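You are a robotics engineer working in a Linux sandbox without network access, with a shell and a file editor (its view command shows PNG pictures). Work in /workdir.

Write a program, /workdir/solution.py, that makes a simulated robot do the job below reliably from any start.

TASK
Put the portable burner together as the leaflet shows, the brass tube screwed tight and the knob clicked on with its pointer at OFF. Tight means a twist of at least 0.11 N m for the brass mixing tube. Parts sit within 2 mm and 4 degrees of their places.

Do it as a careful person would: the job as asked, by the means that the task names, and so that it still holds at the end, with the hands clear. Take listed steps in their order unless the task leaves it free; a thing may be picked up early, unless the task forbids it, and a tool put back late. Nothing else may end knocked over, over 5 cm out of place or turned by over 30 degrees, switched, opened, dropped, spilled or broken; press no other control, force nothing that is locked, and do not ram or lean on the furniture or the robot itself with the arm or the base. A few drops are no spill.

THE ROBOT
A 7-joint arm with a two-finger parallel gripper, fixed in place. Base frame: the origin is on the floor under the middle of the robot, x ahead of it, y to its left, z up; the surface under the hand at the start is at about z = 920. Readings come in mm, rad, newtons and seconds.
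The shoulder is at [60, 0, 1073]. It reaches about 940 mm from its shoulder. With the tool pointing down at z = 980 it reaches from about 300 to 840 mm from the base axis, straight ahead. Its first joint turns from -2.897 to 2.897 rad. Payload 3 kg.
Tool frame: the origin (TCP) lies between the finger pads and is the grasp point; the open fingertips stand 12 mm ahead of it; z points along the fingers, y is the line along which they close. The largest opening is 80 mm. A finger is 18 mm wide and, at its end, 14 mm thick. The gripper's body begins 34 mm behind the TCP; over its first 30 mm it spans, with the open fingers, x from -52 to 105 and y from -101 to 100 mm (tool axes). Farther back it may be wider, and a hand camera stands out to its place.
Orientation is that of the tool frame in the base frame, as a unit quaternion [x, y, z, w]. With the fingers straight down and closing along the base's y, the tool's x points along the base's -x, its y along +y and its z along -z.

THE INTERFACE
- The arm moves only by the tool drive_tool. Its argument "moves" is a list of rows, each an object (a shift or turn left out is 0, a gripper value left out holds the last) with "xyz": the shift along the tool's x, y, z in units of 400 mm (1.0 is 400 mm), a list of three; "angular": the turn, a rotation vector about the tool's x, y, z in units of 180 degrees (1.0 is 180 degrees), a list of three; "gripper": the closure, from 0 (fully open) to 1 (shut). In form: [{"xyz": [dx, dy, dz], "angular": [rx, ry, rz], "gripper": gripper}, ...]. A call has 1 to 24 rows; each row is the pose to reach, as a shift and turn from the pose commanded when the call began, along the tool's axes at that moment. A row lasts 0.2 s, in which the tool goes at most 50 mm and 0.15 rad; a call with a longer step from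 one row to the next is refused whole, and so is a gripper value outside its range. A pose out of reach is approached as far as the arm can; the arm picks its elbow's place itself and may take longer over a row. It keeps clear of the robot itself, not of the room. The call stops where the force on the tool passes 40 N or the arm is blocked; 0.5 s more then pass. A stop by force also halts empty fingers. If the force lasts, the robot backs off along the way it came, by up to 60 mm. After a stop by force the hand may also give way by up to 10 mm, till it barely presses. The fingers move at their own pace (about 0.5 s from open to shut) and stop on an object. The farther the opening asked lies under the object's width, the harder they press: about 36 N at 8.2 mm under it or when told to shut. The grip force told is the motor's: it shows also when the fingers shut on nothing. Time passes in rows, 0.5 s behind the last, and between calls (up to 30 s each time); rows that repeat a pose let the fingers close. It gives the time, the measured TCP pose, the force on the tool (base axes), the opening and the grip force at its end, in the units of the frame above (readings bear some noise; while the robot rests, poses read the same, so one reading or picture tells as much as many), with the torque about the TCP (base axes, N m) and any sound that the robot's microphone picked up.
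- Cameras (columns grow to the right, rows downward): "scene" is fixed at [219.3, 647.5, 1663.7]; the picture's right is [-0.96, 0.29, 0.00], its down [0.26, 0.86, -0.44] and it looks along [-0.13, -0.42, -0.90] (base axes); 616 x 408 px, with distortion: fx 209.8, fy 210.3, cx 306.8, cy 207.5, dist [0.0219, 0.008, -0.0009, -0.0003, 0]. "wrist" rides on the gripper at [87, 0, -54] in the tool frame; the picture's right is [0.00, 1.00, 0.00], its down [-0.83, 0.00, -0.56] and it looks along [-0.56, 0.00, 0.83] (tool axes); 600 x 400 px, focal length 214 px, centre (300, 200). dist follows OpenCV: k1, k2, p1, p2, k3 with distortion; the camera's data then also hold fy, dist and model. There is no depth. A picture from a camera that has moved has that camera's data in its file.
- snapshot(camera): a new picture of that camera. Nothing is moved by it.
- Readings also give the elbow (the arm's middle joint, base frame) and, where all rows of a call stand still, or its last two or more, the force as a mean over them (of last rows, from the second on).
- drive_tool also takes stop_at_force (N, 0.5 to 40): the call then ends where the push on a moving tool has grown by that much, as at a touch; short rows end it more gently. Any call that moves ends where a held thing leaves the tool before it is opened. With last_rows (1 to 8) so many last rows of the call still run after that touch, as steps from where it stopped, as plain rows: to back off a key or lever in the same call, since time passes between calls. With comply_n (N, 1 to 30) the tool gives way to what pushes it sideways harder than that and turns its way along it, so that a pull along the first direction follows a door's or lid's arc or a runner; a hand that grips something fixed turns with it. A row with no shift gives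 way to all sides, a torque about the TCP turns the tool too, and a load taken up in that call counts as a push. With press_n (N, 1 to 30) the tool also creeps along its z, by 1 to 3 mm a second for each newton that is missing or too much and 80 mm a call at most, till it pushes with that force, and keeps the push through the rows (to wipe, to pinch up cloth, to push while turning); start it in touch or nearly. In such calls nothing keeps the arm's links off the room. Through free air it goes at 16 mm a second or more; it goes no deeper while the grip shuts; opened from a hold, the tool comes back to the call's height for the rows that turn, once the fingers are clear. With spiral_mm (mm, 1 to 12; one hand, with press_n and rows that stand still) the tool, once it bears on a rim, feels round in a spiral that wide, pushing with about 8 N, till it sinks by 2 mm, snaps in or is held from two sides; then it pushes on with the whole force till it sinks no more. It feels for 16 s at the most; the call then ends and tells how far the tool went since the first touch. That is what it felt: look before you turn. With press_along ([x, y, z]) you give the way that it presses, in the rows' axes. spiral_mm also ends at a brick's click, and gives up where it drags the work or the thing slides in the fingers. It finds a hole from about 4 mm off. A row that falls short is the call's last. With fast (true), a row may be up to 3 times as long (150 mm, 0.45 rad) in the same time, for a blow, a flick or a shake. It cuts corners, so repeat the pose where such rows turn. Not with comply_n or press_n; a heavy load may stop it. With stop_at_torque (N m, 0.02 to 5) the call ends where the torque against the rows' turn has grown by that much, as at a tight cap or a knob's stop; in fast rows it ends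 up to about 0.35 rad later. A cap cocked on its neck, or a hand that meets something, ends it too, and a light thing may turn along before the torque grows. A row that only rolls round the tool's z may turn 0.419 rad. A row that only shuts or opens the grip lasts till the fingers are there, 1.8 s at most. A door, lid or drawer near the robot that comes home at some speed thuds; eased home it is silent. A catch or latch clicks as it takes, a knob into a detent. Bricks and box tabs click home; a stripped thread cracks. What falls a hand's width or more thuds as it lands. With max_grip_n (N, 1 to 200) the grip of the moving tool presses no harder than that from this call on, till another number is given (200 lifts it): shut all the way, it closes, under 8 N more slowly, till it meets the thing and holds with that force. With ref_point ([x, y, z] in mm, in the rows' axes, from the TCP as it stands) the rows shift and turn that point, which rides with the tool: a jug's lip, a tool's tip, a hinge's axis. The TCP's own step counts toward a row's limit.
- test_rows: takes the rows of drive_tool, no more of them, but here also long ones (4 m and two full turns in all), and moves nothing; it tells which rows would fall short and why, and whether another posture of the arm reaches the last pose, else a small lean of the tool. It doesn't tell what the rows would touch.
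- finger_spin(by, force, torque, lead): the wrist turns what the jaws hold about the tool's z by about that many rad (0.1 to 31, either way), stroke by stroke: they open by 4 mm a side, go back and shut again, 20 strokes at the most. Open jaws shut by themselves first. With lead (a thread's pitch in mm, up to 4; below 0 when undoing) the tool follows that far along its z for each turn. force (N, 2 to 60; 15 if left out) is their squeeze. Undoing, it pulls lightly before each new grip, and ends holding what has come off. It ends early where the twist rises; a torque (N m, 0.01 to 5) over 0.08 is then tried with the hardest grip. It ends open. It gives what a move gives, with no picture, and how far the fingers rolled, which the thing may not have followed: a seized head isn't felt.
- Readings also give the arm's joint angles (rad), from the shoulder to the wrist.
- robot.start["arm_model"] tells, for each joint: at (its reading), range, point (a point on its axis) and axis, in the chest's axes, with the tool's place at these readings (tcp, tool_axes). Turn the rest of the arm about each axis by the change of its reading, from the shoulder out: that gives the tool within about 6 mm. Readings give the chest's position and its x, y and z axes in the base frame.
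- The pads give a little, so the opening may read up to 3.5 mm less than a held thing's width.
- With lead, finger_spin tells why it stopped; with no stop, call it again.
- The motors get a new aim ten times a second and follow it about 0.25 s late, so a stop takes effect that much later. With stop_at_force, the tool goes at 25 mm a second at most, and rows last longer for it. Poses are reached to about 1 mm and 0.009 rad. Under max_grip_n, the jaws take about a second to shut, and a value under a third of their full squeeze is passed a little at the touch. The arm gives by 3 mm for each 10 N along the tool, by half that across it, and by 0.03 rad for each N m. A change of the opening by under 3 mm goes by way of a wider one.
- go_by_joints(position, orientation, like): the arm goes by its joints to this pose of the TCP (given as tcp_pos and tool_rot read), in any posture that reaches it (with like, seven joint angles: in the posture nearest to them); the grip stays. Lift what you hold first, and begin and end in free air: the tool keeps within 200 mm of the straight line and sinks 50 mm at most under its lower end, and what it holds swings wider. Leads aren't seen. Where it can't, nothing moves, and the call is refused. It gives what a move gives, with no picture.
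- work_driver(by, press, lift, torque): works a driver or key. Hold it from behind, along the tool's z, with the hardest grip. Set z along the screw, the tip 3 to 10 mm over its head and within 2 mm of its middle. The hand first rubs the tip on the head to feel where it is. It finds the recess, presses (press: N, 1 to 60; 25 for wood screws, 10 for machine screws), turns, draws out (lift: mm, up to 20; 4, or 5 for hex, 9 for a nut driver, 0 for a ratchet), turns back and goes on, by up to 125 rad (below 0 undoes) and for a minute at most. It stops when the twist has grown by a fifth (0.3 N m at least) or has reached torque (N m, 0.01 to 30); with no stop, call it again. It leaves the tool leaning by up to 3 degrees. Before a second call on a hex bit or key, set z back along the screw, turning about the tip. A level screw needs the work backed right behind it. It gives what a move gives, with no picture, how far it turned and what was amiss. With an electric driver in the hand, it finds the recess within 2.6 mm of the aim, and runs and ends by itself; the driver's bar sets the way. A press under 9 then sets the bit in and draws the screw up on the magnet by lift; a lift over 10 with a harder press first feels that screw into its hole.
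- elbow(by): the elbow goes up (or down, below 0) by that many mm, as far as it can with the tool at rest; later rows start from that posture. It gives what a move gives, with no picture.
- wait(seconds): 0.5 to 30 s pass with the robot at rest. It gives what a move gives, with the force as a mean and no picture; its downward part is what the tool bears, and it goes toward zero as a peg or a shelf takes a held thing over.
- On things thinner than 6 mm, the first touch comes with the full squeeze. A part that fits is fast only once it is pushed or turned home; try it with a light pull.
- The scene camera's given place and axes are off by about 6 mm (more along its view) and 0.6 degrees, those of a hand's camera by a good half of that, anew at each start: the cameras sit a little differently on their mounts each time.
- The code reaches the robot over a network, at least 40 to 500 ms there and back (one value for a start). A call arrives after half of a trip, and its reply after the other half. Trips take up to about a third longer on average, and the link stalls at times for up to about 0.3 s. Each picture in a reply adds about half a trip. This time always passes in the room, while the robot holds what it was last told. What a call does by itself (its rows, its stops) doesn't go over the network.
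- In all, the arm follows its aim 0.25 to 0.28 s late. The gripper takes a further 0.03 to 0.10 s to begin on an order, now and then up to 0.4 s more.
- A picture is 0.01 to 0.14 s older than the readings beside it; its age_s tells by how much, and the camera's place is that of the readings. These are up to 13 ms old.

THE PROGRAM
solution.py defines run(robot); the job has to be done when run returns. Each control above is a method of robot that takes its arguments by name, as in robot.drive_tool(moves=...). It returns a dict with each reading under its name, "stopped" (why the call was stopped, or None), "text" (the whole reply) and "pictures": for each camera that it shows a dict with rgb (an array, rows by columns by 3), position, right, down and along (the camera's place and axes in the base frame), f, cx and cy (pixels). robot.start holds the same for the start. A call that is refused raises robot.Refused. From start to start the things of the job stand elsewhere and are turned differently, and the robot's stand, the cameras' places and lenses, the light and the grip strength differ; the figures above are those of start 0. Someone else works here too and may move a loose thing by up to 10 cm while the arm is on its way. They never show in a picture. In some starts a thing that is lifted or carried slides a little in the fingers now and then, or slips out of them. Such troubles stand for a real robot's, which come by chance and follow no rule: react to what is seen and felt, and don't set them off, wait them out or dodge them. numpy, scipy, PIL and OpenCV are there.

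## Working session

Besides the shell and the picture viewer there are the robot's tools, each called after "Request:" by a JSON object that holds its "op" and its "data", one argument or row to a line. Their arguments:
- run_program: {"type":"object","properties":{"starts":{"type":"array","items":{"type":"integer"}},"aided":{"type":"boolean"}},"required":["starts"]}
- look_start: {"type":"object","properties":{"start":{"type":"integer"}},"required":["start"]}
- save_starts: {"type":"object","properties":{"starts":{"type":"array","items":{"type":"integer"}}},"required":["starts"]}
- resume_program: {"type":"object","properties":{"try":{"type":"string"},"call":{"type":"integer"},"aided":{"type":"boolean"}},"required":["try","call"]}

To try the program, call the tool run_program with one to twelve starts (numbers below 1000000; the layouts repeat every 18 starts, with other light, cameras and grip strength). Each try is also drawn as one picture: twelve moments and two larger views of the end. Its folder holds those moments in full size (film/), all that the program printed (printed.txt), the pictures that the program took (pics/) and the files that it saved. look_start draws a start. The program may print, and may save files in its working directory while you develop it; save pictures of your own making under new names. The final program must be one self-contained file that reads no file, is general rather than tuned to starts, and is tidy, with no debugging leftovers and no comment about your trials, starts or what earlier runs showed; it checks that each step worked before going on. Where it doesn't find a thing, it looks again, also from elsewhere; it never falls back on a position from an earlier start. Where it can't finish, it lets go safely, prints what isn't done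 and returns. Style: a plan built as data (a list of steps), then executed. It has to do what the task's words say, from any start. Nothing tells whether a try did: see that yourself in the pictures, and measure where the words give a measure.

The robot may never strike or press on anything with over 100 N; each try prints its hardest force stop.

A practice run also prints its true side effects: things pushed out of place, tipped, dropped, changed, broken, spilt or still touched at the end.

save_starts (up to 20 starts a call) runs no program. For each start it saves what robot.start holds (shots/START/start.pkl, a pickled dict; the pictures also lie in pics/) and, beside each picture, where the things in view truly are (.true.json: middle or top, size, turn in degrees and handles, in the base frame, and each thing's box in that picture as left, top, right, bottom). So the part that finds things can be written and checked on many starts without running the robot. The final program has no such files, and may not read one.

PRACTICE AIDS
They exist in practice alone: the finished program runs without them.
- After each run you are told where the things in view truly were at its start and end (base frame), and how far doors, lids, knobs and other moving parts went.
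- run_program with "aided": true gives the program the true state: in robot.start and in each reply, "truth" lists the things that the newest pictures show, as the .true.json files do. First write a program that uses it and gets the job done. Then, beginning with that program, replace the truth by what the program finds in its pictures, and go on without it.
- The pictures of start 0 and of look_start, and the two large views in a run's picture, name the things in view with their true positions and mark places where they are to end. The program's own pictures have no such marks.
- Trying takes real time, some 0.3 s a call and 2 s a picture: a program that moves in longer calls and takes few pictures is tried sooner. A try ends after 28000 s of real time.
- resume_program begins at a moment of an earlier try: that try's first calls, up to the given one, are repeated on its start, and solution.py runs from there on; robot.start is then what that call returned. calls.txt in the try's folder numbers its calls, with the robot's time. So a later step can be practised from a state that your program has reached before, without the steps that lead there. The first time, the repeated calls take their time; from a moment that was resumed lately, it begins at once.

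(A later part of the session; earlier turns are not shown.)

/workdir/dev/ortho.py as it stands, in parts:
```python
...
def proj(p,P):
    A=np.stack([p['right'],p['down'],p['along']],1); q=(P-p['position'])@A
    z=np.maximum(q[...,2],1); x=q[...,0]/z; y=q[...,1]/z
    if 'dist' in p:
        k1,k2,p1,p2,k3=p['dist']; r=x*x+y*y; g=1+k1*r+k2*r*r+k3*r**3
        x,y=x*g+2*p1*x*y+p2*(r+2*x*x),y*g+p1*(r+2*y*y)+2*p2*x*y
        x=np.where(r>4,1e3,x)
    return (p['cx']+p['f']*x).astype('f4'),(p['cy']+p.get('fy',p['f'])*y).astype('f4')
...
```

View /workdir/v/a.png

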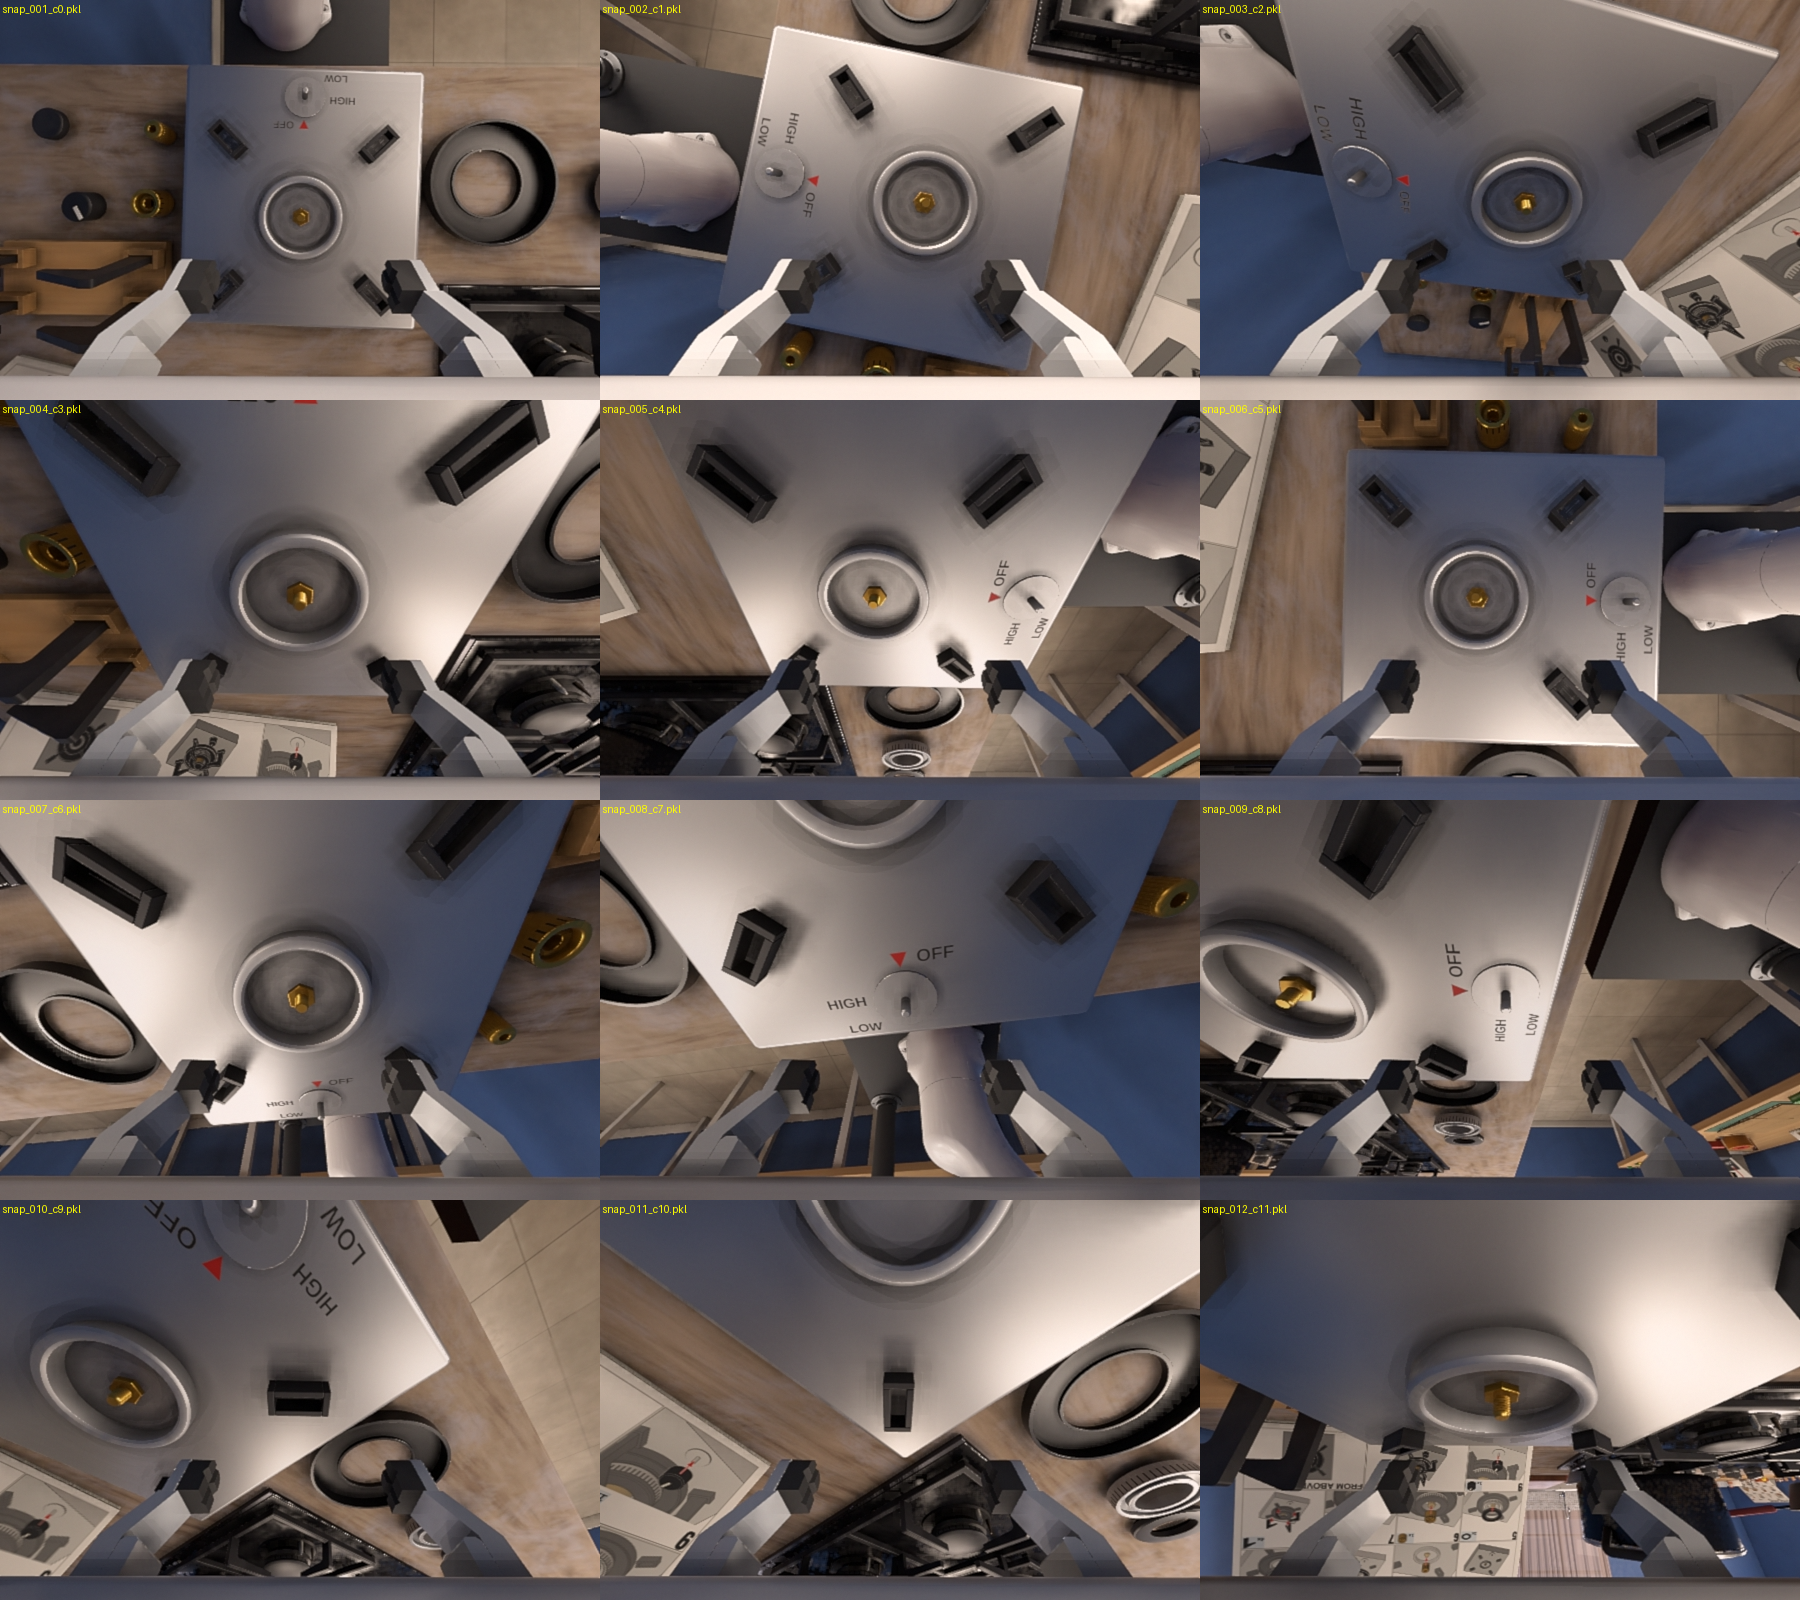

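View /workdir/v/b.png

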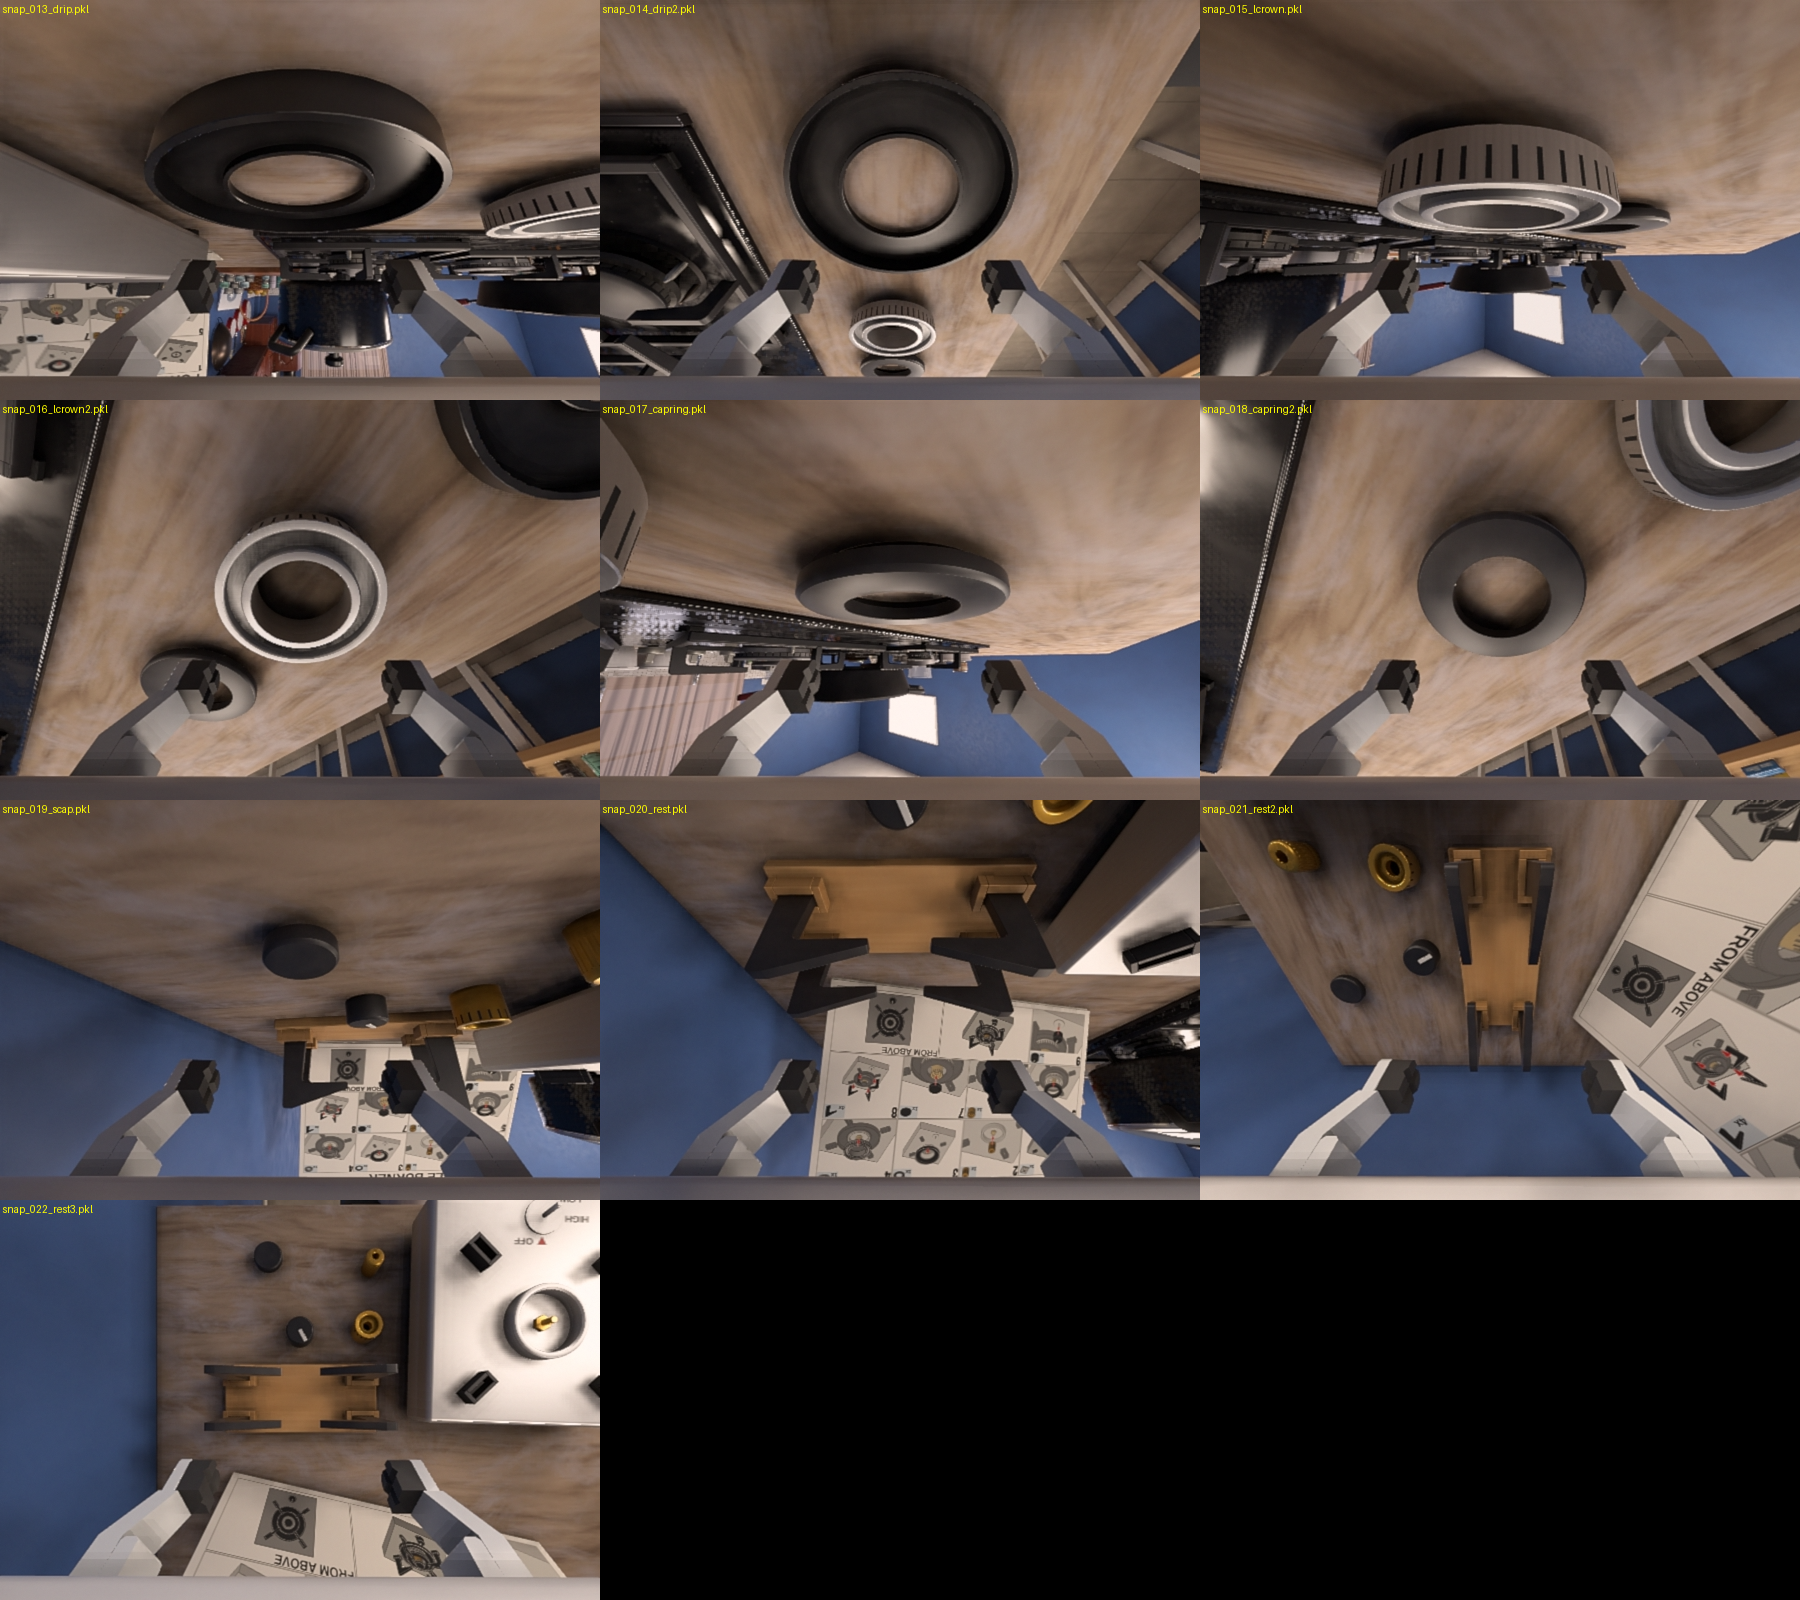

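```bash
cd /workdir; cat > dev/meas.py <<'EOF'
import sys,glob,pickle,cv2,numpy as np
from scipy.optimize import least_squares
from scipy.spatial.transform import Rotation as Rot
from PIL import Image
np.set_printoptions(suppress=True,linewidth=200)
def load(f): return pickle.load(open(f,'rb'))
X1=np.array([0.3,1.7,-0.3,0.0,-0.38,0.01])
def cam(d,x=X1):
    p=d['pic']; A=np.stack([p['right'],p['down'],p['along']],1); U,_,V=np.linalg.svd(A); A=U@V
    return p['position']+A@x[:3], A@Rot.from_rotvec(x[3:6]/100).as_matrix(), p['f']
def proj(d,P,x=X1):
    c,A,f=cam(d,x); q=(P-c)@A; z=np.maximum(q[...,2],1)
    return 299.5+f*q[...,0]/z,199.5+f*q[...,1]/z
def plane(d,o,ex,ey,xr,yr,s,x=X1,grid=10,gain=1):
    a=np.arange(xr[0],xr[1],s); b=np.arange(yr[1],yr[0],-s); A,B=np.meshgrid(a,b)
    P=np.array(o)+A[...,None]*np.array(ex)+B[...,None]*np.array(ey)
    u,v=proj(d,P,x); im=cv2.remap(d['pic']['rgb'],u.astype('f4'),v.astype('f4'),cv2.INTER_CUBIC)
    im=(255*(im/255.)**(1/gain)).astype('u1')
    ov=im.copy()
    for t in range(int(np.ceil(xr[0]/grid))*grid,int(xr[1])+1,grid):
        k=int(round((t-xr[0])/s)); cv2.line(ov,(k,0),(k,im.shape[0]),(0,255,0),1)
    for t in range(int(np.ceil(yr[0]/grid))*grid,int(yr[1])+1,grid):
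        k=int(round((yr[1]-t)/s)); cv2.line(ov,(0,k),(im.shape[1],k),(0,255,0),1)
    im=cv2.addWeighted(im,.75,ov,.25,0)
    for t in range(int(np.ceil(xr[0]/grid))*grid,int(xr[1])+1,grid): cv2.putText(im,str(t),(int((t-xr[0])/s)+2,10),0,.35,(0,255,255),1)
    for t in range(int(np.ceil(yr[0]/grid))*grid,int(yr[1])+1,grid): cv2.putText(im,str(t),(0,int((yr[1]-t)/s)-2),0,.35,(0,255,255),1)
    return im
def save(ims,out,cols=2):
    h=max(i.shape[0] for i in ims); w=max(i.shape[1] for i in ims)
    W=np.zeros((h*((len(ims)+cols-1)//cols),w*cols,3),'u1')
    for k,i in enumerate(ims): W[(k//cols)*h:(k//cols)*h+i.shape[0],(k%cols)*w:(k%cols)*w+i.shape[1]]=i
    Image.fromarray(W).save(out)
S={f.split('_')[-1][:-4]:load(f) for f in sorted(glob.glob('runs/006_start1/snap*.pkl'))}
S4={'_'.join(f.split('/')[-1].split('_')[2:])[:-4]:load(f) for f in sorted(glob.glob('runs/004_start1/snap*.pkl'))}
EOF
cat > /tmp/m1.py <<'EOF'
import sys; sys.path.insert(0,'dev')
from meas import *
obs=[]
for k in 'c0 c1 c2 c4 c5 c6 c7 c8 c9'.split():
    d=S[k]; im=d['pic']['rgb'].astype(float); red=(im[...,0]-im[...,1]*1.15)*(im[...,1]<im[...,2]*1.25)
    u,v=proj(d,np.array([365,36,978.])); u,v=int(u),int(v)
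    w=red[v-15:v+16,u-15:u+16]; w=np.clip((w/w.max()-.3)/.4,0,1); Y,X=np.mgrid[v-15:v+16,u-15:u+16]
    obs.append((d,(w*X).sum()/w.sum(),(w*Y).sum()/w.sum()))
def res(p): return np.concatenate([np.array(proj(d,p[:3],p[3:]))-[u,v] for d,u,v in obs]+[(p[3:]-X1)*.05])
r=least_squares(res,np.r_[365,36,978,X1]); print(r.x.round(2),r.fun.round(2))
x=r.x[3:]
R=Rot.from_euler('z',-92,degrees=True).as_matrix()
save([plane(S[k],[438,34,z],R[:,0],R[:,1],(-130,130),(-140,140),.3,x) for k,z in (('c0',r.x[2]),('c1',r.x[2]+12))],'v/a.png')
EOF
python3 /tmp/m1.py
```

```text
[367.38  35.86 978.65   0.19   1.97  -0.63   0.09  -0.41  -0.14] [-0.04  0.08 -0.07  0.2   0.09 -0.21 -0.08  0.05  0.26 -0.2  -0.34  0.04  0.09 -0.06  0.16  0.03 -0.11  0.07 -0.01  0.01 -0.02  0.   -0.   -0.01]
```

View /workdir/v/a.png

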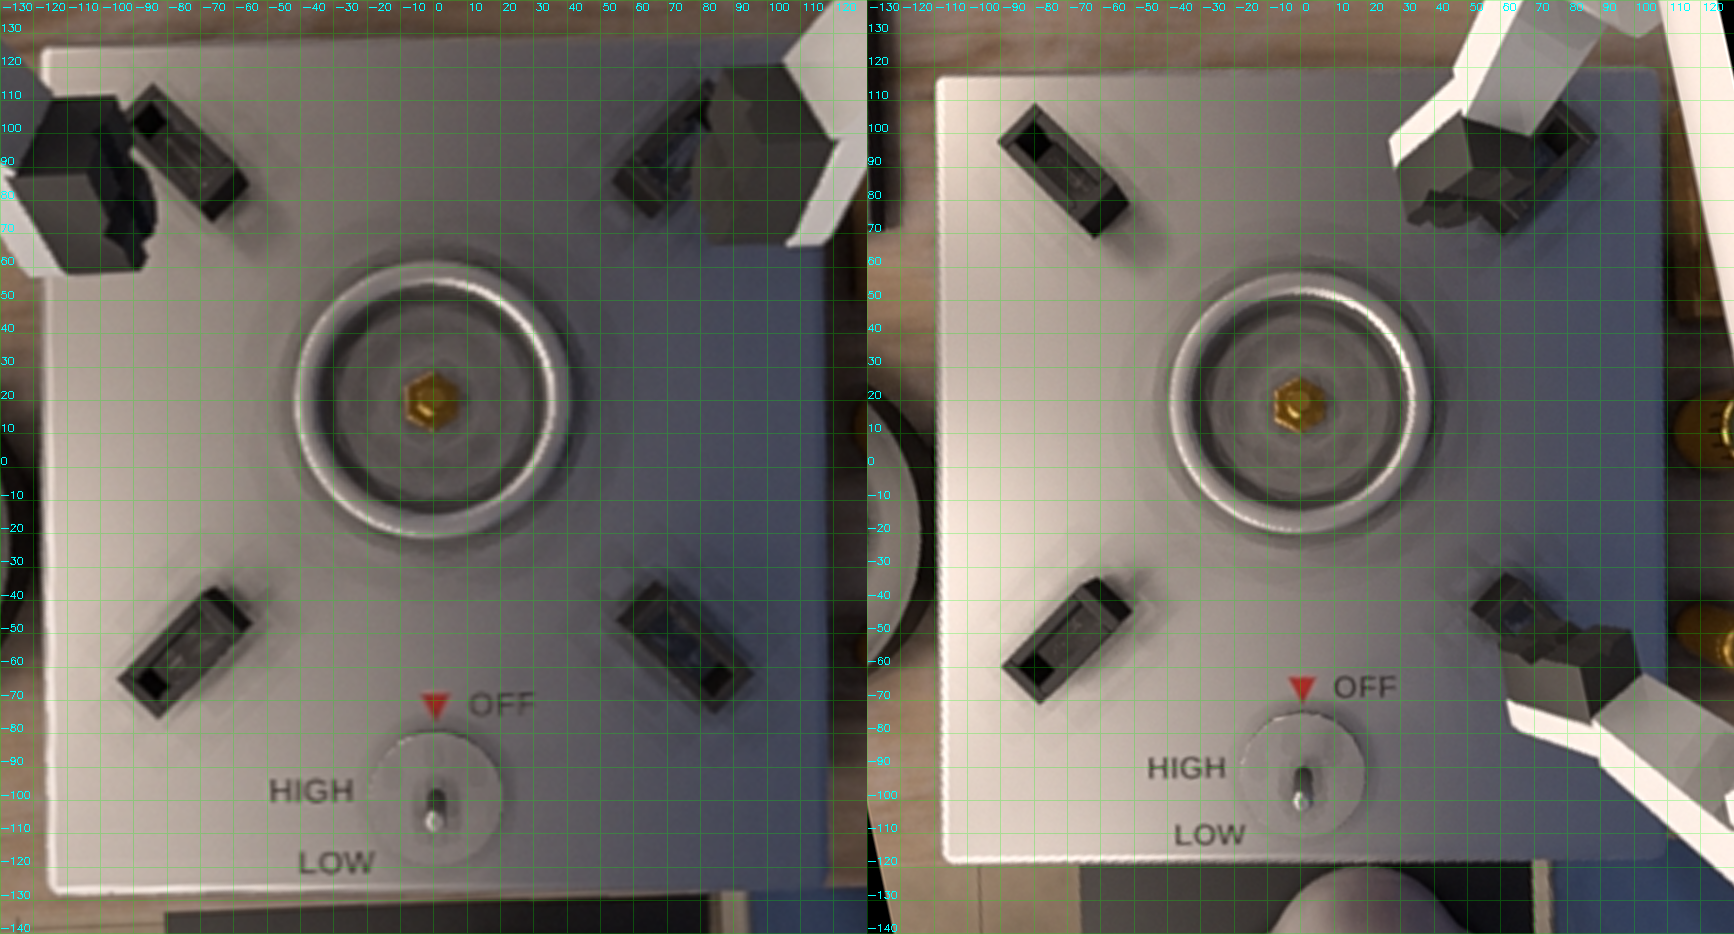

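```bash
cd /workdir; sed -i 's/^X1=.*/X1=np.array([0.19,1.97,-0.63,0.09,-0.41,-0.1])/' dev/meas.py; cat > /tmp/m2.py <<'EOF'
import sys; sys.path.insert(0,'dev')
from meas import *
R=Rot.from_euler('z',-91.6,degrees=True).as_matrix()
J=np.array([458,33.9,0]); Z=np.array([0,0,1.])
ims=[]
# vertical planes through the jet, facing the camera
def facing(d,o):
    c,_,_=cam(d); v=o-c; v[2]=0; v/=np.linalg.norm(v); return np.array([v[1],-v[0],0])
ims.append(plane(S['c11'],J+[0,0,978],facing(S['c11'],J),Z,(-45,45),(-10,35),.11,grid=5,gain=1.3))
st=J-120*R[:,1]
ims.append(plane(S['c8'],st+[0,0,978],facing(S['c8'],st),Z,(-45,45),(-10,35),.11,grid=5,gain=1.3))
e=(-R[:,0]-R[:,1])/2**.5; n=np.cross(Z,e)
for z in (990,992):
  ims.append(plane(S['c9'],J+[0,0,z],e,n,(55,145),(-22,22),.11,grid=5,gain=1.6))
e=(-R[:,0]+R[:,1])/2**.5; n=np.cross(Z,e)
for z in (990,992):
  ims.append(plane(S['c10'],J+[0,0,z],e,n,(55,145),(-22,22),.11,grid=5,gain=1.6))
o=np.array([511-4,-229,932.])
ims.append(plane(S['rest'],o,[0,1,0],Z,(0,110),(-10,95),.14,grid=5,gain=1.6))
ims.append(plane(S['scap'],o,[0,-1,0],Z,(0,110),(-10,95),.14,grid=5,gain=1.6))
save(ims[:6],'v/a.png');save(ims[6:],'v/b.png')
EOF
python3 /tmp/m2.py
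```

```text
(no output)
```

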